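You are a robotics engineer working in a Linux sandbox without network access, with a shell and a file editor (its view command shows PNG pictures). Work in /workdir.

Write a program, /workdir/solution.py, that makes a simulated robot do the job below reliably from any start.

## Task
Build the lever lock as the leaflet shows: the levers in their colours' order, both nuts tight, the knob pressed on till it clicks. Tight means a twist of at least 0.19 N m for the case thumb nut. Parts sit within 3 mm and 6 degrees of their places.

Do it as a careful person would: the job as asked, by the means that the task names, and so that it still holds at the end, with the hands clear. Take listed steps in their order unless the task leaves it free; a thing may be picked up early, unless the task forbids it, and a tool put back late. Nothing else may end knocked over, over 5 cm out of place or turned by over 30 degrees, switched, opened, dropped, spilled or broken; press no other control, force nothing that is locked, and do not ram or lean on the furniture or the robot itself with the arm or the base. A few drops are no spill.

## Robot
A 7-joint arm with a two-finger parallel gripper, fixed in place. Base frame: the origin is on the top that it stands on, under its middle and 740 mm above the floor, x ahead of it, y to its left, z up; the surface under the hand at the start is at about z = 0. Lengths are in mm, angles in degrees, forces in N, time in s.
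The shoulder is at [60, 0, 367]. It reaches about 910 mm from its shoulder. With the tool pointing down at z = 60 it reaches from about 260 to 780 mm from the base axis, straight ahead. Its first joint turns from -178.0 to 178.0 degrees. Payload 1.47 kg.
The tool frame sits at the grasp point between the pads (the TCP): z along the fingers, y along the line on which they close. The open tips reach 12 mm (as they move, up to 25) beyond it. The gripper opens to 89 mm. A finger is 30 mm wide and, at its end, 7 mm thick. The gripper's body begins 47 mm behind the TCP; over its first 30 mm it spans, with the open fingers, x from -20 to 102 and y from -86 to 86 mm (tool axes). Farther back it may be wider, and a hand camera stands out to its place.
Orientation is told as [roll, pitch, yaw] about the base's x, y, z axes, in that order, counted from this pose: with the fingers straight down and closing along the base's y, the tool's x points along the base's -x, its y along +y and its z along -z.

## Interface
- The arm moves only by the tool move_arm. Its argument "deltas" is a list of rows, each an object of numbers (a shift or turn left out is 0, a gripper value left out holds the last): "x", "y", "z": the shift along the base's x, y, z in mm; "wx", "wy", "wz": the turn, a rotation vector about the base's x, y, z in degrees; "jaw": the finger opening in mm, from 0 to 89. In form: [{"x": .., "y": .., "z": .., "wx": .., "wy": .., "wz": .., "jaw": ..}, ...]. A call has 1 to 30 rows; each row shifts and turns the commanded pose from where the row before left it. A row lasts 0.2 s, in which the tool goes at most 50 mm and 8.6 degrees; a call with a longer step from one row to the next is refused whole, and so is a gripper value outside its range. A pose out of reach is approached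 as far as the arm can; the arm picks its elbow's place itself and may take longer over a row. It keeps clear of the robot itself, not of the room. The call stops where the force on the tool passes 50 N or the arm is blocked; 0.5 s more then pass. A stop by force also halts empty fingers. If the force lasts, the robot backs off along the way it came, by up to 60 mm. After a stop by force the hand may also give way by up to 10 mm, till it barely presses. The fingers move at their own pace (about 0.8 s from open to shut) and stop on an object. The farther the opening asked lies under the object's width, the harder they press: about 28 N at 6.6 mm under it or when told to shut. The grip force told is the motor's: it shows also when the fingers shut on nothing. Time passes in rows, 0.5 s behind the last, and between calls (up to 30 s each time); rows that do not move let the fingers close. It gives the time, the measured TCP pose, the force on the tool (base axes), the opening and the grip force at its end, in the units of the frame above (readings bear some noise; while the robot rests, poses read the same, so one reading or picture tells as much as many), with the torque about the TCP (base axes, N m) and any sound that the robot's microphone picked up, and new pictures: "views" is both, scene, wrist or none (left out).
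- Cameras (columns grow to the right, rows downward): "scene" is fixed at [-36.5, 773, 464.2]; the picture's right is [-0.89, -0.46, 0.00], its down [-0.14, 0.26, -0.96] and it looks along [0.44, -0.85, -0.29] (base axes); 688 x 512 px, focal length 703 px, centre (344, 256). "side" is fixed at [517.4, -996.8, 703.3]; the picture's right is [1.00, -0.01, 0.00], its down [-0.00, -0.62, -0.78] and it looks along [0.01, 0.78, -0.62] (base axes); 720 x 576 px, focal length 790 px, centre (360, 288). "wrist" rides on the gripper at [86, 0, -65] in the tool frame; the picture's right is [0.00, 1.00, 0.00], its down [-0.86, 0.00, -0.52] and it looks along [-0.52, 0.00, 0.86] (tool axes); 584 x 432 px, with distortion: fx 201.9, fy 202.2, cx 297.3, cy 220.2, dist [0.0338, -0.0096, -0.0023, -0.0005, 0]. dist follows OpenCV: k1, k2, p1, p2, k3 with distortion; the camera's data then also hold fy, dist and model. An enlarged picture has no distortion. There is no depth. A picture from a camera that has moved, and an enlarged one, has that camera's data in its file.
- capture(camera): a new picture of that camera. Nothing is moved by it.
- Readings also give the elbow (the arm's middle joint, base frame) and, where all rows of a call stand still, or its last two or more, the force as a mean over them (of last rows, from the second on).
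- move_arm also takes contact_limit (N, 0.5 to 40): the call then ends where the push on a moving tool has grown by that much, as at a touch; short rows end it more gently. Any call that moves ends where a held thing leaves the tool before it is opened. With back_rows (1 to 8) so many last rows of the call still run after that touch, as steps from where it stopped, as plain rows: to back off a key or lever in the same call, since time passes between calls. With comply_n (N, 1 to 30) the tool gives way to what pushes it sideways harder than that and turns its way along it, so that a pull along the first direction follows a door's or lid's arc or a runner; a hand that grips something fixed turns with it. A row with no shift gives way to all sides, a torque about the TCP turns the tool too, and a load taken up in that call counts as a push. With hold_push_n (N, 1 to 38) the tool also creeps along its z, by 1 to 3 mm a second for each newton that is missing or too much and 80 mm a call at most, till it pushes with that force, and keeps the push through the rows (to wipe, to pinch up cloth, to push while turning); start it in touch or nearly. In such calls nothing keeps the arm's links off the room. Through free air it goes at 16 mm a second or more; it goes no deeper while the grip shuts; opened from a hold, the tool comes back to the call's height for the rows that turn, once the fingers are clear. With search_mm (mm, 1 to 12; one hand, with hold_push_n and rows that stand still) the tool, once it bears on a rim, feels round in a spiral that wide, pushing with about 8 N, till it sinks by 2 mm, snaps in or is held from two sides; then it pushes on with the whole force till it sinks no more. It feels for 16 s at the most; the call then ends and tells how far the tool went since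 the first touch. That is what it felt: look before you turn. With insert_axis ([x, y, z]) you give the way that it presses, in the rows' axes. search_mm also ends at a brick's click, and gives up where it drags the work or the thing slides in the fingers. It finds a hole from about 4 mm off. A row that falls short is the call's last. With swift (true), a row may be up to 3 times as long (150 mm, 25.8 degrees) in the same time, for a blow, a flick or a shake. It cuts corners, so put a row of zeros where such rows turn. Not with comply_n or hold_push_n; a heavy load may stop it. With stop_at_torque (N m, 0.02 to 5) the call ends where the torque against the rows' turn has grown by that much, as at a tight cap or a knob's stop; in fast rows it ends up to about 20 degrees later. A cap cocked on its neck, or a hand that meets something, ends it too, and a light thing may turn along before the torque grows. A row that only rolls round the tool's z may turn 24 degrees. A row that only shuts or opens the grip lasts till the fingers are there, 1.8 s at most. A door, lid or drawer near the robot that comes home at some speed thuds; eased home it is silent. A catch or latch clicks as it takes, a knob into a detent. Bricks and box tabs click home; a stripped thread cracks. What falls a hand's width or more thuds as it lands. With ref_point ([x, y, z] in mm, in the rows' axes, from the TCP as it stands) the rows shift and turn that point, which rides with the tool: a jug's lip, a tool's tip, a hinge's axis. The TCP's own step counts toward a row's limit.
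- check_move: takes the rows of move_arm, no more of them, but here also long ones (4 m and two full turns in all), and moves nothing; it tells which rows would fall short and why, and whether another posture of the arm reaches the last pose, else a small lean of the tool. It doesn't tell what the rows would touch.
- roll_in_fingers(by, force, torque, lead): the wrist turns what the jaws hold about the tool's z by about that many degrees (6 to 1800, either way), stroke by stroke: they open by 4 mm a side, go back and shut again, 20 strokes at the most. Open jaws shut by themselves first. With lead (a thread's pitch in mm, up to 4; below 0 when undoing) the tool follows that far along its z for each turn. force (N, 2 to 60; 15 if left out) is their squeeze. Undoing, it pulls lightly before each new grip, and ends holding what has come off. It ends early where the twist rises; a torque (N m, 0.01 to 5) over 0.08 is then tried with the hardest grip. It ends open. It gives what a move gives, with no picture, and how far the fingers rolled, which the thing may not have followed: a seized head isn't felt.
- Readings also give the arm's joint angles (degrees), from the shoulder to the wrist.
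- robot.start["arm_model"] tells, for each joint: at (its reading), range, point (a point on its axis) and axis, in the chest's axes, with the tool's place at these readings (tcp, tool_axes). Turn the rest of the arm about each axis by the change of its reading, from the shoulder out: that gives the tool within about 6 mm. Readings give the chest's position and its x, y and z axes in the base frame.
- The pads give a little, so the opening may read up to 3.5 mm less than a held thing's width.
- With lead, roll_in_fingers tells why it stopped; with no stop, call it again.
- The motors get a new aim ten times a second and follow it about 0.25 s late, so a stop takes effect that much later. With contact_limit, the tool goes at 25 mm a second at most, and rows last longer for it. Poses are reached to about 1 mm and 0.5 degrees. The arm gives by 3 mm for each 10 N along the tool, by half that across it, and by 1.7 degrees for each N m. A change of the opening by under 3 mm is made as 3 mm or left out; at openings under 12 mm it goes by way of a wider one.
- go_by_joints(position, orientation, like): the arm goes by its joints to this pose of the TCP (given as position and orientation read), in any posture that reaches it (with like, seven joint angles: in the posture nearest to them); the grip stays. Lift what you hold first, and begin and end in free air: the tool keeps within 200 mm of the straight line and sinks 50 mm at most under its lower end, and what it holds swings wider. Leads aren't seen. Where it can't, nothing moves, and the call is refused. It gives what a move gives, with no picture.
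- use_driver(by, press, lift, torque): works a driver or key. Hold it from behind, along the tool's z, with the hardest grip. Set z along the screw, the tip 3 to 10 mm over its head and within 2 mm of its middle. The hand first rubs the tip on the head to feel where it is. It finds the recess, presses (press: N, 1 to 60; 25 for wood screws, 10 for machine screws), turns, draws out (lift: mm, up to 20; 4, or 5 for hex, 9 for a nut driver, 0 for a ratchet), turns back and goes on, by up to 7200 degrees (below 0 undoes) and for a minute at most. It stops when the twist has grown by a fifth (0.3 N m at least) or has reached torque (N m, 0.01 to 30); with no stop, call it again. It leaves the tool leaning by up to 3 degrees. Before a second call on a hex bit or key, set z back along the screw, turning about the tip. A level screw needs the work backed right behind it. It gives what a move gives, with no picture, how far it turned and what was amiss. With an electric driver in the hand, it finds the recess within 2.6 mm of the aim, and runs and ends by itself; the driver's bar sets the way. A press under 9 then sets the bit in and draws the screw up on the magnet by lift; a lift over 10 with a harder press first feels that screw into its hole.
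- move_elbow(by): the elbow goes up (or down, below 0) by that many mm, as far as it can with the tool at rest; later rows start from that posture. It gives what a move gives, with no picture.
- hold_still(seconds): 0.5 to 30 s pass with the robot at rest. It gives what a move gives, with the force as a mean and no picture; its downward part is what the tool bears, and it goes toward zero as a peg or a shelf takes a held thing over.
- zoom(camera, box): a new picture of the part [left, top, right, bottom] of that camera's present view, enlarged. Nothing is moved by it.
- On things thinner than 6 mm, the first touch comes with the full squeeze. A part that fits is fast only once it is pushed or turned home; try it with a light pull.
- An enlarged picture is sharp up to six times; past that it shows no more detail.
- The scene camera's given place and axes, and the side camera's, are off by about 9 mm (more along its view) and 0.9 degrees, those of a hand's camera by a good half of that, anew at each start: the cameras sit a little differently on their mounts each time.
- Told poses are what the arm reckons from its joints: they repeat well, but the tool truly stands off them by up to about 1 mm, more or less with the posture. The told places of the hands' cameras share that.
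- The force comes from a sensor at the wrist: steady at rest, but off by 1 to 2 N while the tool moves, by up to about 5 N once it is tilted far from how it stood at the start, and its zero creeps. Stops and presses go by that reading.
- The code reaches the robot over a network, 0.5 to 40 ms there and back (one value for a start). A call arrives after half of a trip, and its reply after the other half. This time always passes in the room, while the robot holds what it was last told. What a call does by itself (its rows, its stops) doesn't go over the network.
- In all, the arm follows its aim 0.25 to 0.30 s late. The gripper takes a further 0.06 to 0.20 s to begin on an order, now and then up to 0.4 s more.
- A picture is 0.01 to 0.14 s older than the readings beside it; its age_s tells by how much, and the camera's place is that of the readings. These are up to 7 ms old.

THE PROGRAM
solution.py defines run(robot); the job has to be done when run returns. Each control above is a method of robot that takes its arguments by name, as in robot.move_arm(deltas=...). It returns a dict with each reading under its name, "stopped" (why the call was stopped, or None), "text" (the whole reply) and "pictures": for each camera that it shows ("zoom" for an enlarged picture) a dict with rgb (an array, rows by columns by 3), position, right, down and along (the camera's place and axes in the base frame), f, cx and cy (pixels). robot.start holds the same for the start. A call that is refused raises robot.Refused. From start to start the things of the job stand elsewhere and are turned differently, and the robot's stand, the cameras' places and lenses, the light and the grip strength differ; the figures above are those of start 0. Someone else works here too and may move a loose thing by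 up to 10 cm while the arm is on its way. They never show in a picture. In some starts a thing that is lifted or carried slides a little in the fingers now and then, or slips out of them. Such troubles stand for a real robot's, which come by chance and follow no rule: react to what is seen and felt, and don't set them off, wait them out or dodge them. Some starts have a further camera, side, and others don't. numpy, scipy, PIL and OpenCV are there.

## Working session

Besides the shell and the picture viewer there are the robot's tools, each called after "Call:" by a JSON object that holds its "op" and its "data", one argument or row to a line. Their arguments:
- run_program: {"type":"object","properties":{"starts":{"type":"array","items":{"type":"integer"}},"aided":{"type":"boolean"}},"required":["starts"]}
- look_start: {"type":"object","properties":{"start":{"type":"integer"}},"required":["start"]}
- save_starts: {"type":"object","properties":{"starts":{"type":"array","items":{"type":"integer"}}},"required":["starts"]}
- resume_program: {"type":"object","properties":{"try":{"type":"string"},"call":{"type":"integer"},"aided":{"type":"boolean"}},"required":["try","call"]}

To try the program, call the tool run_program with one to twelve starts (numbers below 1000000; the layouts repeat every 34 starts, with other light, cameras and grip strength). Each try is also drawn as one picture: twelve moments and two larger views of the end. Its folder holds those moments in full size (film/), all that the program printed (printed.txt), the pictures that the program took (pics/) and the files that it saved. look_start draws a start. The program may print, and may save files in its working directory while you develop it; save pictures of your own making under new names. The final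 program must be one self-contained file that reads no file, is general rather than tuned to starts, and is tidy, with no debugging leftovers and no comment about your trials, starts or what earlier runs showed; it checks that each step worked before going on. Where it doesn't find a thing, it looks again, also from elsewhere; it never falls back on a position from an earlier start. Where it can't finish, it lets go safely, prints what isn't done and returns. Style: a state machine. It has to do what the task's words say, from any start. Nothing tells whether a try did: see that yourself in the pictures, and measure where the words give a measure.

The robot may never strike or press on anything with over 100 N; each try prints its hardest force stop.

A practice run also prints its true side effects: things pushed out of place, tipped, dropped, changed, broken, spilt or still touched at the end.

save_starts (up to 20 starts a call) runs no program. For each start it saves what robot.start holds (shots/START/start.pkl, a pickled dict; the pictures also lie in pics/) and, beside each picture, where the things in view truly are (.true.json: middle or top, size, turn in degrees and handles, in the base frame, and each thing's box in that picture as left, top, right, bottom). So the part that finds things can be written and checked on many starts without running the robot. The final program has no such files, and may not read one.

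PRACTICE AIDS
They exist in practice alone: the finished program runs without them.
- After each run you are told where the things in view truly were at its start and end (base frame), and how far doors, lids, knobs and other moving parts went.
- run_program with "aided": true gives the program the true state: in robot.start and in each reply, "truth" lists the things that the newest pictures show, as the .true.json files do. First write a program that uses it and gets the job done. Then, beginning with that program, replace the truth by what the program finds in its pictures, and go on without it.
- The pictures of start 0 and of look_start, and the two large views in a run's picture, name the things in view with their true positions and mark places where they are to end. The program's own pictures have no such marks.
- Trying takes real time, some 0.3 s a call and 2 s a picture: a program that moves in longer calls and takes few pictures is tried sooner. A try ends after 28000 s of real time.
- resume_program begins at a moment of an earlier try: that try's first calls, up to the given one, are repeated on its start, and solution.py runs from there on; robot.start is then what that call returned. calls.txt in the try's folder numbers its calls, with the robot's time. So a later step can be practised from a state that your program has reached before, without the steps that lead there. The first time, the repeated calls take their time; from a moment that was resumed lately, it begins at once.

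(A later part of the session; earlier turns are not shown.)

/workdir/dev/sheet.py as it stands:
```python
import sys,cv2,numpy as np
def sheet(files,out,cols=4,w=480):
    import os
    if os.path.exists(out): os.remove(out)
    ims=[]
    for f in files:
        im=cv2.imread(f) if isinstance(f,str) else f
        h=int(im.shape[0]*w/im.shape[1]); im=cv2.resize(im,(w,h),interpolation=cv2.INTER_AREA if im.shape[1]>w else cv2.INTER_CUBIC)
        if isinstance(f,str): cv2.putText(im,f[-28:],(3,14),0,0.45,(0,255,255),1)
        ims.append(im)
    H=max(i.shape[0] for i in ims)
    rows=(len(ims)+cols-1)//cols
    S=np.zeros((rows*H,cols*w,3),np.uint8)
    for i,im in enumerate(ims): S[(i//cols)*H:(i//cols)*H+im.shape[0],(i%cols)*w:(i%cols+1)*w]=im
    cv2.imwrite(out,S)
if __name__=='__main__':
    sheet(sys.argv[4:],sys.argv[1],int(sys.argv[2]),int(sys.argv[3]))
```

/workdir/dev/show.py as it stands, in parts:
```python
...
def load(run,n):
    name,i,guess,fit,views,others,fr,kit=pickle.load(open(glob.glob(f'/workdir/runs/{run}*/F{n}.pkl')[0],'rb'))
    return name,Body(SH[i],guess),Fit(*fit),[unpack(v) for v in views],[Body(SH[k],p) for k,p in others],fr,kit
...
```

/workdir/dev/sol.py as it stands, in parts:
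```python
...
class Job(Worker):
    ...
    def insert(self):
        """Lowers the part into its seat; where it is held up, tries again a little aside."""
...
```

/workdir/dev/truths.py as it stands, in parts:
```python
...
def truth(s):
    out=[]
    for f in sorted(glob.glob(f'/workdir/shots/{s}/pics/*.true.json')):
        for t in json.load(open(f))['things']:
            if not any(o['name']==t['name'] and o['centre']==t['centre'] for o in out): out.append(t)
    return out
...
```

```bash
cd /workdir && cat src/i_work.py src/j_job.py
```

```text
# ---------------------------------------------------------------------------------- moving and looking about

HEADROOM = 58       # nothing that may have been moved unseen stands higher than this


class Failure(Exception):
    """A step did not work."""


def raised(pose, height):
    return shift(z=height) @ pose


def withdrawn(tool, distance):
    """A tool pose drawn back the steepest way that keeps the pads in their planes."""
    return shift(*distance * unit(EZ - tool[2, 1] * tool[:3, 1])) @ tool


class Worker:
    """Travels and looks, clear of everything that is known to stand around."""

    def __init__(self, robot):
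        self.arm = Arm(robot)
        self.kit = None
        self.parts = parts_list()
        self.part = None            # the part in work
        self.held = None            # its pose in the tool's frame while the fingers hold it
        self.held_width = 0.0

    def bodies(self, without=None):
        fixed = [] if self.kit is None else [Body(CASE, self.kit), Body(HOLDERS, self.kit)]
        return fixed + [part.body for part in self.parts if part is not without and part.pose is not None]

    def overall(self):
        terrain = Terrain(self.kit, self.bodies(None if self.held is None else self.part), 400 * EX, 900, 2.0)
        terrain.heights[1:-1, 1:-1] = np.maximum(terrain.heights[1:-1, 1:-1], HEADROOM - 10)
        return terrain

    def outline(self, opening=None):
        """Points on the hand and on what it holds, in the tool's frame."""
        points = hand_points(round(max(self.arm.opening, opening or 0)))
        return points if self.held is None else np.vstack([points, apply(self.held, self.part.kind.shape.skin)])

    @staticmethod
    def route(start, goal, terrain, points):
        """Poses that lead up from start, round the shoulder at a safe height, and down to the goal."""
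        a, b = polar(start), polar(goal)
        count = 2 + int(max(norm(goal[:3, 3] - start[:3, 3]) / 12, norm((b - a)[3:]) / 5))
        way = np.linspace(a, b, count)
        rise = terrain.lifts([from_polar(*at) for at in way], points)[:, -1] + 10
        way[:, 2] = np.maximum(way[:, 2], np.max((way[:, 2] + rise)[rise > 0], initial=0))
        return [from_polar(*at) for at in way[np.linspace(0, count - 1, min(2 + count // 6, 9)).astype(int)]] + [goal]

    def travel(self, goal, then=(), jaw=None):
        """Goes to a pose in free air if the arm can, and can then go on through further poses."""
        arm, terrain, points = self.arm, self.overall(), self.outline(jaw)
        path = self.route(arm.aim, goal, terrain, points)
        if not arm.chain.solve(path)[1].all():
            return False
        if not arm.can_follow(path + list(then)):
            arm.raise_elbow()
            if not arm.can_follow(path + list(then)):
                return False
        if not arm.move(*path, jaw=jaw, rest=2, stride=48 if self.held is None else 30):
            raise Failure("the arm was stopped on its way")
        return True

    def viewpoints(self, point, distance):
        """Tool poses that the arm can take to look at a point, and their lines of sight."""
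        poses, sights = [], []
        for roll, lean, slant in lattice(range(-135, 136, 45), (-16, 0, 18, 36), np.radians((10, 26))):
            axes = from_polar(heading(point - SHOULDER), 0, 0, roll, 0, -lean)[:3, :3]
            sights.append(axes @ (-np.sin(slant), 0, np.cos(slant)))
            poses.append(rigid(axes, point - distance * sights[-1] - axes @ CAMERA[:3, 3]))
        poses, sights = np.array(poses), np.array(sights)
        good = self.arm.chain.solve(poses)[1] & (self.overall().room(poses, hand_points(WIDE_OPEN), 10) >= 10)
        return poses[good], sights[good]

    def face(self, point, distances, preference):
        """Goes to the viewpoint that the preference, a cost of its polar pose and line of sight, likes best."""
        options, roll = [], polar(self.arm.aim)[3]
        for distance in distances:
            options += [(preference(polar(pose), sight) + abs(polar(pose)[3] - roll) / 20 + distance / 4, pose, sight)
                        for pose, sight in zip(*self.viewpoints(point, distance))]
        for _, pose, sight in sorted(options, key=lambda option: option[0])[:6]:
            if self.travel(pose, jaw=WIDE_OPEN):
                return sight
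        return None

    def overview(self, point, tile=100):
        """Four views that together show the table around a point from above."""
        if self.face(point, (330, 290), lambda at, sight: angle_between(sight, -EZ) + (380 - at[2]) / 3) is None:
            return []
        across, along = unit(self.arm.tool[:3, 1] * (1, 1, 0)), unit(np.cross(self.arm.tool[:3, 1], EZ))
        return [self.arm.zoom(point + 1.35 * tile * a * across + tile * b * along, 1.1 * tile)
                for a, b in lattice((-1, 1), (-1, 1))]

    def close_ups(self, body, count, margin):
        """Close views of a body from several sides."""
        views, sights = [], []

        def preference(at, sight):
            apart = min([angle_between(sight, other) for other in sights] + [45])
            return max(angle_between(sight, -EZ), 25) - 2 * apart

        for _ in range(count):
            sight = self.face(body.middle, (165, 200, 250), preference)
            if sight is not None:
                sights.append(sight)
                views.append(self.arm.zoom(body.hull, margin))
        return views

    def examine(self, kind, pose, others):
        """Looks closely at the place where a part is thought to be; tells its best fit there and the views."""
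        body = Body(kind.shape, pose)
        views = self.close_ups(body, 2, 16)
        if not views:
            return Fit(pose, 0.0, 0.0), views
        place = undo(self.kit, body.middle)
        relief = Relief([[view] for view in views], place[:2] - 22, place[:2] + 22, self.kit)
        level = max(body.hull[:, 2].min() - self.kit[2, 3], 0)
        guesses = [pose] + [found for up in kind.rests for found in relief.search(kind.shape, (up,), (level,), 1)]
        return best_fit(kind, guesses, views, others, self.kit, 0.2), views

    def grope(self, goal, limit=3.0, stride=1.5):
        """A slow move that ends at a touch; tells whether it got to the goal."""
        arrived = self.arm.move(goal, stride=stride, swing=2, contact_limit=limit)
        if self.held is not None and not self.holding():
            raise Failure(f"the {self.part.name} slipped out of the fingers")
        return arrived

    def holding(self):
        return self.arm.opening > self.held_width - 4.5

    def check_hold(self):
        """Finds how the part sits in the fingers by now."""
        arm, shape = self.arm, self.part.kind.shape
        guess = Body(shape, arm.tool @ self.held)
        view = arm.zoom(guess.hull, 8)
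        fit = fit_in_hand(guess, view, self.bodies(self.part), arm.tool)
        self.held = inverse(arm.tool) @ fit.pose
        return fit

    def check_kit(self, point):
        """The kit's pose as it shows from where the hand is now, near one of its points."""
        arm = self.arm
        view = arm.zoom(point, 50)
        others = self.bodies(self.part)[2:] + [Body(self.part.kind.shape, arm.tool @ self.held)]
        fit = refine(Body(CASE, self.kit), [view], others, (0.5, 0.5, 0.25, 0.03, 0.03, 0.08), reach=1.4, most=4000)
        return fit.pose if fit.score > 0.25 else self.kit


# ------------------------------------------------------------------------------------------------ the job

TRIES = 8                   # how often one part may be begun
SURVEY = ((-170, 10), (-150, -200), (60, -210), (60, 10), (290, 0), (290, -190))
FAILURES = 8                # how many steps may fail in all


class Job(Worker):
    """The state machine: each state does one step, checks it and returns the next state."""

    def __init__(self, robot):
        super().__init__(robot)
        self.plan = self.planner = None
        self.surveys = self.tries = self.failures = 0
        self.mirages = []       # bodies that a close look did not bear out

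    def start(self):
        """Draws the hand in, away from whatever may stand around, and turns it to the middle of its range."""
        arm = self.arm
        at = polar(arm.aim)
        at[3] += 360 * round((arm.reading["joint angles"][6] - at[3]) / 360)
        inside = np.r_[np.clip(at[0], -70, 10), 370, 300, at[3], 0, 0]
        way = np.vstack([np.linspace(at, inside, 4), np.linspace(inside, inside * (1, 1, 1, 0, 0, 0), 5)])
        arm.move(*(from_polar(*at) for at in way))
        arm.raise_elbow()
        return self.find_case

    def find_case(self):
        arm = self.arm
        for azimuth in (-10, -40, 20):
            way = np.linspace(polar(arm.aim), (azimuth, 360, 300, 0, 0, -25), 4)
            arm.move(*(from_polar(*at) for at in way), jaw=WIDE_OPEN, rest=2)
            spots = [apply(shift(SHOULDER[0]) @ turn(z=azimuth), spot) for spot in lattice((350, 560), (-280, 0, 280), (0,))]
            views = [arm.zoom(spot, 130) for spot in spots]
            relief = Relief([views], (250, -450), (750, 450), np.eye(4))
            for pose in relief.search(CASE, UP, (MAT_TOP,), 3):
                fit = refine(Body(CASE, pose), views, spread=(5, 5, 10, 1, 1, 4), reach=5, slack=0.4)
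                if fit.score > 0.3 and fit.seen > 300:
                    self.kit = arm.chain.kit = fit.pose
                    return self.calibrate
        raise Failure("the lock case was not found")

    def calibrate(self):
        """Looks at the case from many sides to learn where it stands and how the camera sits on the hand."""
        eyes, cases, miss = [], [], np.inf
        for roll, lean in ((0, 0), (45, 18), (135, 0), (90, -16), (-45, 18), (-135, 0), (-90, 18), (0, -16)):
            point = apply(self.kit, (10, 0, 45))
            if self.face(point, (210,), lambda at, sight: abs(at[3] - roll) + 2 * abs(at[5] + lean)) is None:
                continue
            view = self.arm.zoom(apply(self.kit, lattice((-70, 100), (-55, 55), (50,))), 2)
            fit = max((refine(Body(CASE, self.kit), [view], spread=(6, 6, 6, 1, 1, 1), reach=reach, most=2000)
                       for reach in (2, 5, 12)), key=lambda fit: fit.score)
            if fit.score > 0.3:
                eyes.append(view.pose @ inverse(self.arm.mount))
                cases.append(eyes[-1] @ inverse(view.pose) @ fit.pose)
                self.arm.mount, self.kit, miss = calibrated(eyes, cases)
        if len(eyes) < 4 or miss > 0.5:
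            self.kit, self.arm.mount = None, np.eye(4)
            raise Failure("the views of the case do not agree")
        return self.survey

    def survey(self):
        """Looks over the whole work place, each time from other spots, and finds all the loose parts."""
        aside = apply(turn(z=140 * self.surveys), (45 * min(self.surveys, 2), 0, 0))
        spots = [aside + (x, y, 0) for x, y in SURVEY]
        stations = [views for spot in spots if (views := self.overview(apply(self.kit, spot)))]
        loose = [part for part in self.parts if not part.done]
        fixed = self.bodies()[:2] + [part.body for part in self.parts if part.done]
        sightings = sight_parts(loose, stations, fixed, self.kit, self.surveys > 0)
        self.surveys += 1
        for part in loose:
            part.pose = None
        self.identify(loose, sightings, stations)
        return self.next_part

    def identify(self, loose, sightings, stations):
        """Takes the best sightings that do not get in each other's way; looks closer at the doubtful ones."""
        doubts = 0
        for kind, fit in sightings:
            body = Body(kind.shape, fit.pose)
            part = next((part for part in loose if part.kind is kind and part.pose is None), None)
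            if part is None or any(body.clashes(other) for other in self.bodies()):
                continue
            if any(other.shape is body.shape and norm(other.middle - body.middle) < 8 for other in self.mirages):
                continue
            if fit.score < SURE:
                doubts += 1
                if doubts > 12:
                    break
                fit, _ = self.examine(kind, fit.pose, self.bodies())
                if fit.score < LIKELY:
                    self.mirages.append(body)
                    continue
            part.pose = fit.pose
        sort_levers([part for part in loose if part.kind is LEVER], stations)

    def next_part(self):
        part = next((part for part in self.parts if not part.done), None)
        if part is None:
            return self.finish
        self.tries = self.tries + 1 if part is self.part else 0
        self.part = part
        if self.tries >= TRIES:
            return self.finish
        return self.survey if part.pose is None else self.inspect

    def inspect(self):
        part = self.part
        fit, views = self.examine(part.kind, part.pose, self.bodies(part))
        if fit.score < LIKELY or (part.kind is LEVER and colour_of(fit.pose, views) not in part.name):
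            return self.survey
        part.pose = fit.pose
        if part.sits(self.kit):
            return self.seated
        self.planner = Planner(self.arm.chain, self.kit, self.bodies(part), part)
        return self.choose_grip

    def choose_grip(self):
        """Plans to take the part to its seat or, where no grip does for that, to set it down more handily."""
        self.plan = self.planner.to_seat()
        if self.plan is None or self.plan.cost > 5:
            self.plan = self.planner.to_table() or self.plan
        if self.plan is None or len(self.planner.refused) > 8:
            raise Failure(f"no grip was found for the {self.part.name}")
        return self.approach

    def approach(self):
        """Goes over the part and looks whether it still lies as it did."""
        arm, part, plan = self.arm, self.part, self.plan
        grip, end = part.pose @ plan.grip, plan.target @ plan.grip
        points, terrain = hand_points(round(plan.opening)), self.overall()
        hover = withdrawn(grip, 25)
        hover = raised(hover, max(terrain.lifts([hover], points)[0, -1] + 10, 0))
        onward = [withdrawn(grip, 25), grip] + self.route(grip, end, terrain, points)
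        if not self.travel(hover, onward, plan.opening):
            self.planner.refused.append(grip)
            return self.choose_grip
        view = arm.zoom(part.body.hull, 6)
        fit = refine(part.body, [view], self.bodies(part), (0.7, 0.7, 0.3, 0.3, 0.3, 1.5), reach=2)
        if fit.score < 0.7 * LIKELY:
            return self.next_part
        part.pose = fit.pose
        return self.pick

    def pick(self):
        arm, part, plan = self.arm, self.part, self.plan
        grip = part.pose @ plan.grip
        if self.grope(withdrawn(grip, 25), 4, 5) and not self.grope(grip, 3, 2.5):
            arm.move(withdrawn(arm.aim, 0.7))
        if norm(grip[:3, 3] - arm.tool[:3, 3]) > 2.5:
            raise Failure(f"the fingers met something on their way to the {part.name}")
        arm.grip(0)
        if not -4 < arm.opening - plan.width < 1.5:
            raise Failure(f"the fingers did not close on the {part.name}")
        self.held, self.held_width = inverse(arm.tool) @ part.pose, plan.width
        return self.lift

    def lift(self):
        rise = self.planner.around.lifts([self.arm.aim], self.outline())[0, -3]
        if not self.grope(raised(self.arm.aim, np.clip(rise, 0, 60) + 12), 25, 5):
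            raise Failure(f"the {self.part.name} is stuck")
        self.check_hold()
        return self.carry

    def carry(self):
        """Brings the part over the place where it is to go."""
        target = self.plan.target @ inverse(self.held)
        hover = raised(target, self.overall().lifts([target], self.outline())[0, -1] + 10)
        if not self.travel(hover, [target]):
            raise Failure(f"the {self.part.name} cannot be brought to its place")
        return self.insert if self.plan.seating else self.set_down

    def set_down(self):
        self.check_hold()
        target = self.plan.target @ inverse(self.held)
        if self.grope(raised(target, 8), 4, 5):
            self.grope(raised(target, -2))
        return self.release

    def insert(self):
        """Lowers the part into its seat; where it is held up, tries again a little aside."""
        arm, part, target = self.arm, self.part, self.plan.target
        terrain = Terrain(self.kit, self.bodies(part), target[:3, 3])
        hand = hand_points(round(self.plan.width + RELEASE_SPARE))
        self.check_hold()
        for aside in SEARCH:
            goal = target @ inverse(self.held)
            entry = max(terrain.lifts([goal], self.outline())[0, -4], 0) + 2.5
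            if arm.aim[2, 3] < goal[2, 3] + entry:
                self.grope(raised(arm.aim, goal[2, 3] + entry - arm.aim[2, 3]), 15, 4)
            self.grope(raised(goal, entry), 4, 5)
            self.check_hold()
            goal = target @ inverse(self.held)
            fall = np.clip(terrain.lifts([goal], hand)[0, 2] + 0.8, -1, part.kind.drop)
            goal = self.check_kit(target[:3, 3]) @ shift(*aside) @ inverse(self.kit) @ goal
            arm.settle(raised(goal, entry))
            self.grope(raised(goal, fall), 2.5)
            if arm.tool[2, 3] - goal[2, 3] < max(fall, 0) + 1.8:
                return self.release
        raise Failure(f"the {part.name} does not go into its seat")

    def release(self):
        arm, part = self.arm, self.part
        part.pose, self.held = arm.tool @ self.held, None
        self.let_go(self.plan.width)
        if self.plan.seating:
            return self.verify
        part.pose = at_rest(part.body)
        return self.next_part

    def let_go(self, width):
        """Opens the fingers as far as there is room and draws them back."""
        arm = self.arm
        terrain = Terrain(self.kit, self.bodies(self.part), arm.tool[:3, 3])
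        openings = [min(round(width + spare), WIDE_OPEN) for spare in (12, 8, 6, 4, RELEASE_SPARE)]
        roomy = [opening for opening in openings if terrain.room([arm.tool], hand_points(opening), -1.5)[0] >= 1]
        arm.grip(max((roomy + openings[-1:])[0], 12))
        self.grope(withdrawn(arm.aim, 25), 8, 5)
        arm.move(raised(arm.aim, 25), rest=2)

    def verify(self):
        """Looks whether the part sits in its seat."""
        part = self.part
        seated = Body(part.kind.shape, self.plan.target)
        fit = fit_in_seat(seated, [self.arm.zoom(seated.hull, 10)], self.bodies(part))
        part.pose = fit.pose
        return self.seated if fit.score > LIKELY and part.sits(self.kit) else self.next_part

    def seated(self):
        self.part.done = True
        return self.next_part

    def recover(self):
        """Frees the hand after a step that failed."""
        arm, part = self.arm, self.part
        if self.kit is None:
            return self.start
        if self.held is not None and self.holding():
            return self.park
        dropped, self.held = self.held is not None, None
        if dropped:
            part.pose = None
        elif part is not None:
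            self.let_go(arm.opening if self.plan is None else self.plan.width)
        return self.next_part

    def park(self):
        """Takes a part that will not go where it should to a free spot, to grip it anew."""
        arm = self.arm
        self.grope(raised(arm.aim, max(self.overall().lifts([arm.aim], self.outline())[0, -1], 0)), 25, 5)
        body, spot = Body(self.part.kind.shape, arm.tool @ self.held), self.planner.free_spot()
        swing = turn(z=heading(spot - SHOULDER) - heading(body.middle - SHOULDER))
        foot = np.r_[body.middle[:2], body.hull[:, 2].min()]
        self.plan = self.plan._replace(target=shift(*spot) @ swing @ shift(*-foot) @ body.pose, seating=False)
        return self.carry

    def finish(self):
        self.arm.move(raised(self.arm.aim, 100))
        missing = [part.name for part in self.parts if not part.done]
        print("Not done: " + ", ".join(missing) if missing else "The lock is built.")

    def after(self, failure):
        """The state that follows on a failure."""
        print(f"Trouble: {failure}")
        self.failures += 1
        return self.recover if self.failures < FAILURES else self.finish


SEARCH = [(0, 0)] * 2 + [apply(turn(z=angle), (radius, 0, 0))[:2] for radius, count in ((0.6, 6), (1.2, 8))
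                         for angle in np.arange(count) * 360 / count]


def run(robot):
    job = Job(robot)
    state = job.start
    while state:
        try:
            state = state()
        except (Failure, robot.Refused) as failure:
            state = job.after(failure)
```

```bash
cd /workdir && cat dev/build.py dev/t_log.py dev/t_nut.py dev/S dev/L dev/ed.py dev/show.py
```

```text
# build.py [VAR=value ...] [resume=RUNDIR:CALL] [tail.py ...]
import glob,sys,pickle
src=''.join(open(f).read() for f in sorted(glob.glob('/workdir/src/*.py')))
open('/workdir/dev/sol.py','w').write(src)
for f in sys.argv[1:]:
    if f.startswith('resume='):
        d,c=f[7:].split(':');src+='\nRESUME=%r\n'%pickle.load(open(glob.glob('/workdir/runs/%s*/states.pkl'%d)[0],'rb'))[int(c)]
        import re;st=pickle.load(open(glob.glob('/workdir/runs/%s*/start.pkl'%d)[0] if glob.glob('/workdir/runs/%s*/start.pkl'%d) else '/workdir/shots/%s/start.pkl'%re.search(r'start(\d+)',glob.glob('/workdir/runs/%s*'%d)[0])[1],'rb'));w=dict(st['pictures']['wrist']);w['rgb']=w['rgb'].shape
        src+='START=%r\n'%pickle.dumps(dict(arm_model=st['arm_model'],pictures=dict(wrist=w),**{'chest position':st['chest position']}))
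    elif '=' in f: src+='\n%s=%r\n'%tuple(f.split('=',1))
    else: src+='\n\n'+open('/workdir/dev/'+f).read()
open('/workdir/solution.py','w').write(src)
compile(src,'solution.py','exec');print(len(src.splitlines()),'lines')
# ---- development tail: logs states and calls, saves overlays and resumable states
import pickle,time,traceback,os
STOP=globals().get('STOP');RESUME=globals().get('RESUME');LOG=open('log.txt','w');CALLS=[0];JOB=[None]
def log(*a): print(*a,file=LOG,flush=True)
def r1(v,n=1): return str(np.round(np.asarray(v,float),n).tolist()).replace(', ',' ')
def pack(v): return (cv2.imencode('.jpg',v.rgb,[1,97])[1],v.f,v.centre,v.pose,v.screens.items)
class Spy:
    def __init__(s,r):
        s.r=r;s.start=r.start;s.Refused=r.Refused
        if RESUME:
            d=pickle.loads(START);d['pictures']['wrist']['rgb']=np.zeros(d['pictures']['wrist']['rgb'],np.uint8);s.start={**r.hold_still(seconds=.5),**d}
        pickle.dump({k:s.start[k] if k!='pictures' else dict(wrist=s.start[k]['wrist']) for k in('arm_model','pictures','chest position')},open('start.pkl','wb'))
    def __getattr__(s,n):
        def call(**k):
            CALLS[0]+=1;o=getattr(s.r,n)(**k)
            if n=='check_move':
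                if 'every row is in reach' not in o['text']: log('    #%d CHECK'%CALLS[0],o['text'][:200])
            elif n!='zoom':
                j=JOB[0];d=k.get('deltas',[]);tot=[sum(r.get(a,0) for r in d) for a in 'xyz']
                p=undo(j.kit,o['position']) if j.kit is not None else o['position']
                log('    #%d t%.0f %s n%d d%s %s-> %s F%s M%s w%.1f'%(CALLS[0],o['time_s'],n[:6],len(d),r1(tot),''.join('%s=%s '%(a[:7],b) for a,b in k.items() if a not in('deltas','position','orientation','like')),r1(p),r1(o['ft_force']),r1(o['wrist_torque'],2),o['width'])+(' j'+r1(o['joint angles'],0).replace('.0','') if n=='move_elbow' or CALLS[0]<6 else ''),(o['stopped'] or '').replace('the force on the tool changed by as much as was asked','TOUCH'),*['%s:%s'%(a,b) for a,b in o.items() if a not in s.start and a not in('stopped','text','pictures','truth') and 'mean' not in a and 'joints allow' not in a])
                if o['stopped'] and not os.path.exists('stop.txt'): open('stop.txt','w').write(o['text'])
            return o
        return call
FITS=[]
_mv=Arm.move
def mv(s,*p,**k):
    o=_mv(s,*p,**k);j=JOB[0]
    if o and j.kit is not None: log('      miss',r1((s.tool-p[-1])[:3,3]@j.kit[:3,:3]))
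    return o
Arm.move=mv
def spy_fit(name):
    f=globals()[name]
    def g(*a,**k):
        o=f(*a,**k);j=JOB[0]
        if name=='best_fit':
            if a[5]>.25: return o
            body,views,others=Body(a[0].shape,a[1][0]),a[2],a[3]
        else: body,views,others=a[0],a[1] if isinstance(a[1],list) else [a[1]],a[2]
        fr=a[3] if name=='fit_in_hand' else j.kit
        d=step_between(body.pose,o.pose,body.shape.middle);d=np.r_[d[:3]@fr[:3,:3],d[3:]@fr[:3,:3]]
        log('  F%d %s %s score %.2f seen %d moved %s at %s tilt %.1f'%(len(FITS),name,j.part and j.part.name,o.score,o.seen,r1(d),r1(apply(inverse(j.kit)@o.pose,body.shape.middle)),angle_between(o.pose[:3,2],EZ)))
        shapes=[CASE,HOLDERS]+[p.kind.shape for p in j.parts]
        pickle.dump((name,shapes.index(body.shape),body.pose,o,[pack(v) for v in views],[(shapes.index(b.shape),b.pose) for b in others],fr,j.kit) if 0 else (name,shapes.index(body.shape),body.pose,tuple(o),[pack(v) for v in views],[(shapes.index(b.shape),b.pose) for b in others],fr,j.kit),open('F%d.pkl'%len(FITS),'wb'));FITS.append(1)
        return o
    globals()[name]=g
for n in('best_fit','fit_in_hand','fit_in_seat'): spy_fit(n)
_ck=Worker.check_kit
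def ck(s,p):
    o=_ck(s,p);log('  kit moved',r1((apply(o,undo(s.kit,p))-p)@s.kit[:3,:3],2),'(none)' if o is s.kit else '');return o
Worker.check_kit=ck
_sp=sight_parts
def sight_parts(parts,stations,fixed,kit,th):
    o=_sp(parts,stations,fixed,kit,th);pickle.dump((kit,None,[[pack(v) for v in s] for s in stations]),open('survey%d.pkl'%JOB[0].surveys,'wb'))
    for k in dict.fromkeys(p.kind for p in parts): log('  sight',[p.name for p in parts if p.kind is k][0],' '.join('%.2f@%d,%d'%(f.score,*undo(kit,Body(k.shape,f.pose).middle)[:2]) for kk,f in o if kk is k)[:150])
    return o
def run(robot):
    robot=Spy(robot);job=JOB[0]=Job(robot);state=job.start;states={};t0=time.time();trail=[]
    if RESUME:
        CALLS[0],job.kit,job.arm.mount,P,job.surveys=pickle.loads(RESUME);state=job.next_part;CALLS[0]+=1
        for p,(q,d) in zip(job.parts,P): p.pose,p.done=q,d
        job.arm.chain.kit=job.kit
    while state:
        n=state.__name__
        if n=='next_part':
            states[CALLS[0]]=pickle.dumps((CALLS[0],job.kit,job.arm.mount,[(p.pose,p.done) for p in job.parts],job.surveys));pickle.dump(states,open('states.pkl','wb'))
            if STOP and any(p.done and p.name==STOP for p in job.parts): state=job.finish;continue
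        log('==',n,job.part and job.part.name,'call',CALLS[0],'real %d'%(time.time()-t0))
        if n=='approach':
            pl=job.plan;a,b=polar(job.part.pose@pl.grip),polar(pl.target@pl.grip)
            log('  plan %s cost %.1f w%d/%d tip %s pick r%d roll %d lean %d,%d  end r%d roll %d lean %d,%d tilt %d'%('seat' if pl.seating else 'TABLE',pl.cost,pl.width,pl.opening,r1(apply(pl.grip,(0,0,tip_reach(pl.width)))),*a[[1,3,4,5]],*b[[1,3,4,5]],angle_between(pl.target[:3,2],EZ)))
        try: state=state()
        except (Failure,robot.Refused) as f:
            log('!! FAILURE',f);state=job.after(f)
        except Exception: log(traceback.format_exc());print(traceback.format_exc()[-600:]);break
def insert(self):
    arm,part,target=self.arm,self.part,self.plan.target
    self.check_hold();goal=target@inverse(self.held);self.grope(raised(goal,14),4,5);self.check_hold()
    goal=self.check_kit(target[:3,3])@inverse(self.kit)@target@inverse(self.held);arm.settle(raised(goal,13));self.grope(goal,2.5,1)
    print('left',arm.tool[2,3]-goal[2,3]);self.check_hold()
    for by in (360,720,1800,1800):
        o=arm.robot.roll_in_fingers(by=by,force=20,torque=.25,lead=1.0);arm.take(o);print([l for l in o['text'].split('\n') if not l.startswith(('chest','elbow','joints'))][1:])
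        f=fit_in_seat(Body(NUT.shape,raised(target,max(arm.tool[2,3]-goal[2,3],0))),[arm.zoom(target[:3,3]+8*EZ,25)],self.bodies(part));print('nut at',f.pose[2,3]-target[2,3],'tool',arm.tool[2,3]-goal[2,3])
        if o['stopped']: break
    self.let_go(24.6)
Job.insert=insert
_pl=parts_list
def parts_list():
    P=_pl();P[11].seat,P[12].seat=P[12].seat,P[11].seat;return P
#!/usr/bin/env python3
# S RUN : per part: looks(e) picks(p) insertion tries(i) surveys(S) table(T) failures(!), lowest scores
import sys,glob,re
for d in sorted(glob.glob('/workdir/runs/%s*'%sys.argv[1])):
    out={};cur='-';real=0
    try: L=open(d+'/log.txt').read().splitlines()
    except: continue
    for l in L:
        m=re.match(r'== (\w+) (.*) call (\d+) real (\d+)',l)
        if m:
            st,p,c,real=m.groups()
            if st!='next_part': cur=p.replace(' lever','').replace(' bolt','')[:6]
            out[cur]=out.get(cur,'')+{'survey':'S','inspect':'e','pick':'p','park':'P','set_down':'T','tighten':'t','press':'k'}.get(st,'')
        elif l.startswith('  kit moved'): out[cur]+='i'
        elif l.startswith('!!'): out[cur]+='!%s '%c
        elif l.startswith('Traceback'): out[cur]+='CRASH'
    print(d.split('/')[-1],'real',real,' '.join('%s:%s'%(k,v) for k,v in out.items() if v not in('epi','S','') ))
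#!/bin/bash
# L RUN : fits, plans and failures ; L RUN a b : everything between two calls
f=$(ls -d /workdir/runs/$1*|head -1)/log.txt
if [ -z "$2" ]; then grep -E '^  (F[0-9]|plan|kit)|^!!|== (survey|finish)|Trace|Error' $f | sed 's/best_fit //; s/fit_in_//; s/score //; s/moved //' | cut -c1-150
else awk -v a=$2 -v b=$3 '/^    #/{n=substr($1,2)+0} /^==/{n=$(NF-2)} n>=a&&n<=b' $f | sed 's/move_a //; s/contact=/c=/;s/^ *//' | cut -c1-${4:-170}; fi
def sub(p,*pairs):
    p='/workdir/'+p;s=open(p).read()
    for a,b in zip(pairs[::2],pairs[1::2]):
        assert s.count(a)==1,(p,a,s.count(a));s=s.replace(a,b)
    open(p,'w').write(s)
def cut(p,a,b,new):
    "replaces from a up to (not including) b"
    p='/workdir/'+p;s=open(p).read();assert s.count(a)==1,(p,a,s.count(a));i=s.index(a);j=s.index(b,i+1) if b else len(s)
    open(p,'w').write(s[:i]+new+s[j:])
# show.py RUN F1 F2 ... : overlays of logged fits -> s.png
from util import *
SH=[CASE,HOLDERS]+[p.kind.shape for p in parts_list()]
def load(run,n):
    name,i,guess,fit,views,others,fr,kit=pickle.load(open(glob.glob(f'/workdir/runs/{run}*/F{n}.pkl')[0],'rb'))
    return name,Body(SH[i],guess),Fit(*fit),[unpack(v) for v in views],[Body(SH[k],p) for k,p in others],fr,kit
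def grid(ims,cols,w,out='/workdir/dev/s.png'):
    ims=[cv2.resize(i,(w,int(w*.74)),interpolation=cv2.INTER_AREA) for i in ims];ims+=[ims[0]*0]*(-len(ims)%cols)
    cv2.imwrite(out,np.vstack([np.hstack(ims[i:i+cols]) for i in range(0,len(ims),cols)]))
if __name__=='__main__':
    ims=[]
    for n in sys.argv[2:]:
        run=sys.argv[1]
        if '/' in n: run,n=n.split('/')
        n,*k=n.split(':');name,b,fit,views,others,fr,kit=load(run,n)
        for v in ([views[int(k[0])]] if k else views): ims.append(draw(v,[Body(b.shape,fit.pose)],others,1,'%s F%s %.2f'%(run,n,fit.score)))
    grid(ims,*((2,584) if len(ims) in(2,4) else (3,520) if len(ims)<10 else (4,420)))
```

View /workdir/start0/pics/000_side.png

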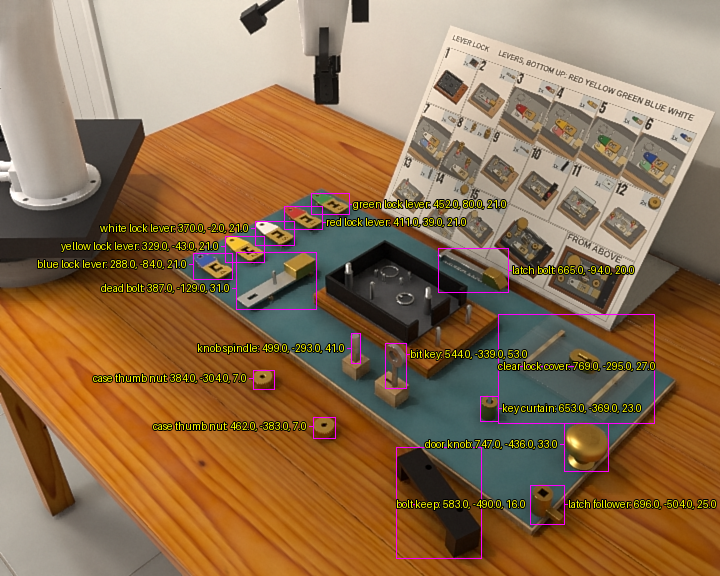

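```bash
cd /workdir && ls runs/014_start1 runs/014_start1/film pics | head -80; cat runs/014_start1/printed.txt | cut -c1-900; cat dev/util.py dev/truths.py; python3 -c "
import json,glob
for t in json.load(open(glob.glob('shots/0/pics/*side.true.json')[0])) if 1 else []: print(t)
" | cut -c1-400
```

```text
pics:

runs/014_start1:
F0.pkl
F1.pkl
F2.pkl
F3.pkl
F4.pkl
F5.pkl
F6.pkl
F7.pkl
F8.pkl
calls.txt
film
film.png
log.txt
pics
printed.txt
solution.py
start.pkl
states.pkl
stop.txt

runs/014_start1/film:
00_0s.png
01_30s.png
02_55s.png
03_101s.png
04_138s.png
05_174s.png
06_218s.png
07_272s.png
08_337s.png
09_442s.png
10_550s.png
11_729s.png
left 8.40298383222256
['position: [417.7, -156.1, 101.0]', 'orientation: [0.2, 0.3, -30.2]', 'ft_force: [-0.2, 0.5, 0.6]', 'mean force: [-0.17, 0.43, 0.58]', 'wrist_torque: [-0.07, -0.02, 0.01]', 'width: 37.7', 'gripper_force: 0.1', 'joint angles: [20.2, 18.4, -39.7, 144.0, 29.5, 24.7, 164.9]', 'fingers rolled: 360.0', 'strokes: 3']
nut at 7.324912425899242 tool 7.702983832222557
['position: [417.3, -156.3, 99.1]', 'orientation: [0.6, 0.0, -30.6]', 'ft_force: [-0.3, 0.6, 1.0]', 'mean force: [-0.32, 0.6, 0.95]', 'wrist_torque: [-0.09, -0.04, 0.0]', 'width: 37.7', 'gripper_force: 0.0', 'joint angles: [22.5, 19.6, -41.7, 143.8, 33.7, 25.0, 162.0]', 'fingers rolled: 720.0', 'strokes: 5']
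nut at 5.405821521577664 tool 5.8029838322225515
['position: [417.2, -156.2, 97.4]', 'orientation: [0.3, -0.3, -41.4]', 'ft_force: [-0.1, 0.5, 0.2]', 'mean force: [-0.3, 0.59, 0.22]', 'wrist_torque: [-0.07, -0.01, 0.0]', 'width: 37.7', 'gripper_force: 0.0', 'joint angles: [27.3, 21.6, -45.7, 143.7, 38.3, 25.4, 169.7]', 'fingers rolled: 910.0', 'strokes: 6']
nut at 3.466245267140991 tool 4.102983832222563
['position: [417.3, -156.0, 95.9]', 'orientation: [0.4, 0.5, -140.9]', 'ft_force: [-0.3, 0.7, 0.6]', 'mean force: [-0.31, 0.68, 0.67]', 'wrist_torque: [-0.1, -0.04, 0.0]', 'width: 36.6', 'gripper_force: 0.0', 'joint angles: [-2.5, 15.2, -18.8, 145.6, 15.0, 20.0, -73.8]', 'fingers rolled: 243.0', 'strokes: 6', 'stopped: the twist at the wrist rose to the torque asked for']
nut at 2.424290404527497 tool 2.602983832222563
import pickle,glob,cv2,time,sys
from sol import *
from sheet import sheet
from truths import truth
def unpack(p): return View(dict(rgb=cv2.imdecode(p[0],1),f=p[1],cx=p[2][0]+.5,cy=p[2][1]+.5),p[3],Boxes(p[4]))
def last(s,f='survey.pkl'): return sorted(glob.glob(f'/workdir/runs/*_start{s}/{f}'))[-1]
def survey(s):
    d=pickle.load(open(last(s),'rb'))
    return d[0],[[unpack(p) for p in st] for st in d[2] if st],{k:[unpack(p) for p in v] for k,v in (d[3] if len(d)>3 else {}).items()}
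def draw(view,bodies=(),others=(),z=1,text=''):
    im=cv2.resize(view.rgb[...,::-1],None,fx=z,fy=z,interpolation=cv2.INTER_CUBIC)
    for b in bodies:
        _,w,px,n=view.contour(b,others)
        for q in px: cv2.circle(im,tuple(int(v) for v in (q+.5)*z*16-8),int(14*z),(255,0,255),-1,cv2.LINE_AA,4)
    cv2.putText(im,text,(4,26),0,.8,(255,255,0),2)
    return im
import json,glob,pickle,sys
import numpy as np
def truth(s):
    out=[]
    for f in sorted(glob.glob(f'/workdir/shots/{s}/pics/*.true.json')):
        for t in json.load(open(f))['things']:
            if not any(o['name']==t['name'] and o['centre']==t['centre'] for o in out): out.append(t)
    return out
if __name__=='__main__':
  for s in range(40):
    try: d=pickle.load(open(f'/workdir/shots/{s}/start.pkl','rb'))
    except: continue
    T=truth(s)
    g=lambda n:[t for t in T if t['name']==n]
    db=g('dead bolt')
    print(s,list(d['pictures']),d['position'],len(T),db and (db[0]['centre'],db[0]['yaw']), 'scene',d['pictures']['scene']['position'],d['pictures']['scene']['f'],d['pictures']['wrist']['f'], d['pictures']['wrist']['rgb'].shape)
time_s
things
```

```bash
cd /workdir && ls runs/002_start1/pics runs/004_start0/pics | head -80; python3 - <<'E'
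import sys;sys.path.insert(0,'dev')
from truths import truth
for t in truth(0): print({k:v for k,v in t.items() if k not in('box',)})
E
```

```text
runs/002_start1/pics:
000_scene.json
000_scene.png
000_side.json
000_side.png
000_wrist.json
000_wrist.png

runs/004_start0/pics:
000_scene.json
000_scene.png
000_side.json
000_side.png
000_wrist.json
000_wrist.png
001_zoom.json
001_zoom.png
002_zoom.json
002_zoom.png
003_zoom.json
003_zoom.png
004_zoom.json
004_zoom.png
005_zoom.json
005_zoom.png
006_zoom.json
006_zoom.png
007_zoom.json
007_zoom.png
008_zoom.json
008_zoom.png
009_zoom.json
009_zoom.png
010_zoom.json
010_zoom.png
{'name': 'dead bolt', 'centre': [387.0, -129.0, 31.0], 'size': [124.0, 26.0, 26.0], 'yaw': 45.0, 'tilt': 0, 'foot_top_z': [18.0, 44.0]}
{'name': 'red lock lever', 'centre': [411.0, 39.0, 21.0], 'size': [70.0, 28.0, 3.0], 'yaw': -45.0, 'tilt': 0, 'foot_top_z': [19.0, 22.0]}
{'name': 'yellow lock lever', 'centre': [329.0, -43.0, 21.0], 'size': [70.0, 28.0, 3.0], 'yaw': -45.0, 'tilt': 0, 'foot_top_z': [19.0, 22.0]}
{'name': 'green lock lever', 'centre': [452.0, 80.0, 21.0], 'size': [70.0, 28.0, 3.0], 'yaw': -45.0, 'tilt': 0, 'foot_top_z': [19.0, 22.0]}
{'name': 'blue lock lever', 'centre': [288.0, -84.0, 21.0], 'size': [70.0, 28.0, 3.0], 'yaw': -45.0, 'tilt': 0, 'foot_top_z': [19.0, 22.0]}
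{'name': 'white lock lever', 'centre': [370.0, -2.0, 21.0], 'size': [70.0, 28.0, 3.0], 'yaw': -45.0, 'tilt': 0, 'foot_top_z': [19.0, 22.0]}
{'name': 'key curtain', 'centre': [653.0, -369.0, 23.0], 'size': [18.0, 18.0, 24.0], 'yaw': -96.0, 'tilt': 0, 'foot_top_z': [11.0, 35.0]}
{'name': 'latch follower', 'centre': [696.0, -504.0, 25.0], 'size': [20.0, 36.0, 27.0], 'yaw': 43.0, 'tilt': 0, 'foot_top_z': [11.0, 38.0]}
{'name': 'latch bolt', 'centre': [665.0, -94.0, 20.0], 'size': [110.0, 24.0, 18.0], 'yaw': -44.0, 'tilt': 0, 'foot_top_z': [11.0, 29.0]}
{'name': 'bolt keep', 'centre': [583.0, -490.0, 16.0], 'size': [30.0, 116.0, 32.0], 'yaw': 28.0, 'tilt': 0, 'foot_top_z': [0.0, 32.0]}
{'name': 'clear lock cover', 'centre': [769.0, -295.0, 27.0], 'size': [150.0, 116.0, 15.0], 'yaw': -45.0, 'tilt': 0, 'foot_top_z': [19.0, 34.0]}
{'name': 'knob spindle', 'centre': [499.0, -293.0, 41.0], 'size': [11.0, 11.0, 59.0], 'yaw': -45.0, 'tilt': 0, 'foot_top_z': [11.0, 70.0]}
{'name': 'bit key', 'centre': [544.0, -339.0, 53.0], 'size': [28.0, 7.0, 84.0], 'yaw': -45.0, 'tilt': 0, 'foot_top_z': [11.0, 95.0]}
{'name': 'case thumb nut', 'centre': [462.0, -383.0, 7.0], 'size': [25.0, 25.0, 13.0], 'yaw': 88.0, 'tilt': 0, 'foot_top_z': [0.0, 13.0]}
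{'name': 'case thumb nut', 'centre': [384.0, -304.0, 7.0], 'size': [25.0, 25.0, 13.0], 'yaw': 144.0, 'tilt': 0, 'foot_top_z': [0.0, 13.0]}
{'name': 'door knob', 'centre': [747.0, -436.0, 33.0], 'size': [46.0, 45.0, 44.0], 'yaw': 126.0, 'tilt': 0, 'foot_top_z': [11.0, 55.0]}
```

```bash
cd /workdir && python3 dev/sheet.py dev/s.png 5 320 runs/004_start0/pics/0*_zoom.png; cat dev/sheet.py; ls runs/005_start17/pics | wc -l; ls runs/006_start17
```

```text
import sys,cv2,numpy as np
def sheet(files,out,cols=4,w=480):
    import os
    if os.path.exists(out): os.remove(out)
    ims=[]
    for f in files:
        im=cv2.imread(f) if isinstance(f,str) else f
        h=int(im.shape[0]*w/im.shape[1]); im=cv2.resize(im,(w,h),interpolation=cv2.INTER_AREA if im.shape[1]>w else cv2.INTER_CUBIC)
        if isinstance(f,str): cv2.putText(im,f[-28:],(3,14),0,0.45,(0,255,255),1)
        ims.append(im)
    H=max(i.shape[0] for i in ims)
    rows=(len(ims)+cols-1)//cols
    S=np.zeros((rows*H,cols*w,3),np.uint8)
    for i,im in enumerate(ims): S[(i//cols)*H:(i//cols)*H+im.shape[0],(i%cols)*w:(i%cols+1)*w]=im
    cv2.imwrite(out,S)
if __name__=='__main__':
    sheet(sys.argv[4:],sys.argv[1],int(sys.argv[2]),int(sys.argv[3]))
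58
calls.txt
film
film.png
log.pkl
pics
printed.txt
solution.py
```

View /workdir/dev/s.png

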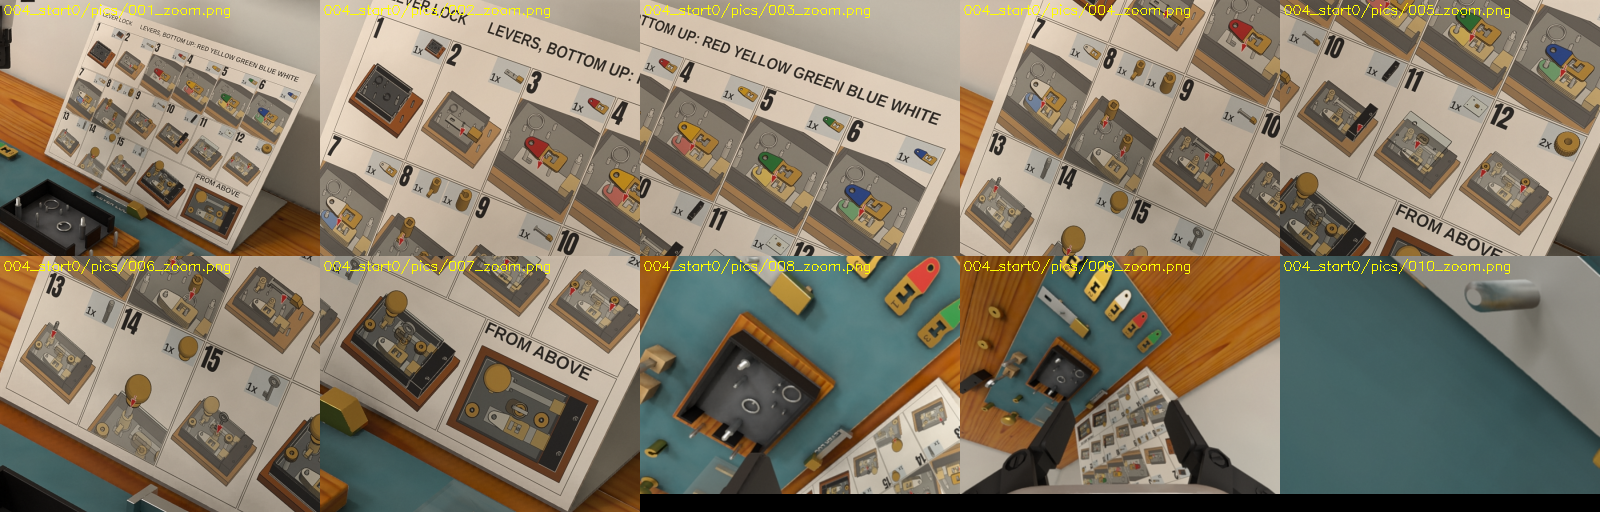

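```bash
cd /workdir && python3 dev/sheet.py dev/s.png 7 260 runs/005_start17/pics/0*_zoom.png; python3 dev/sheet.py dev/s2.png 2 760 runs/004_start0/pics/006_zoom.png runs/004_start0/pics/007_zoom.png
```

```text
(no output)
```

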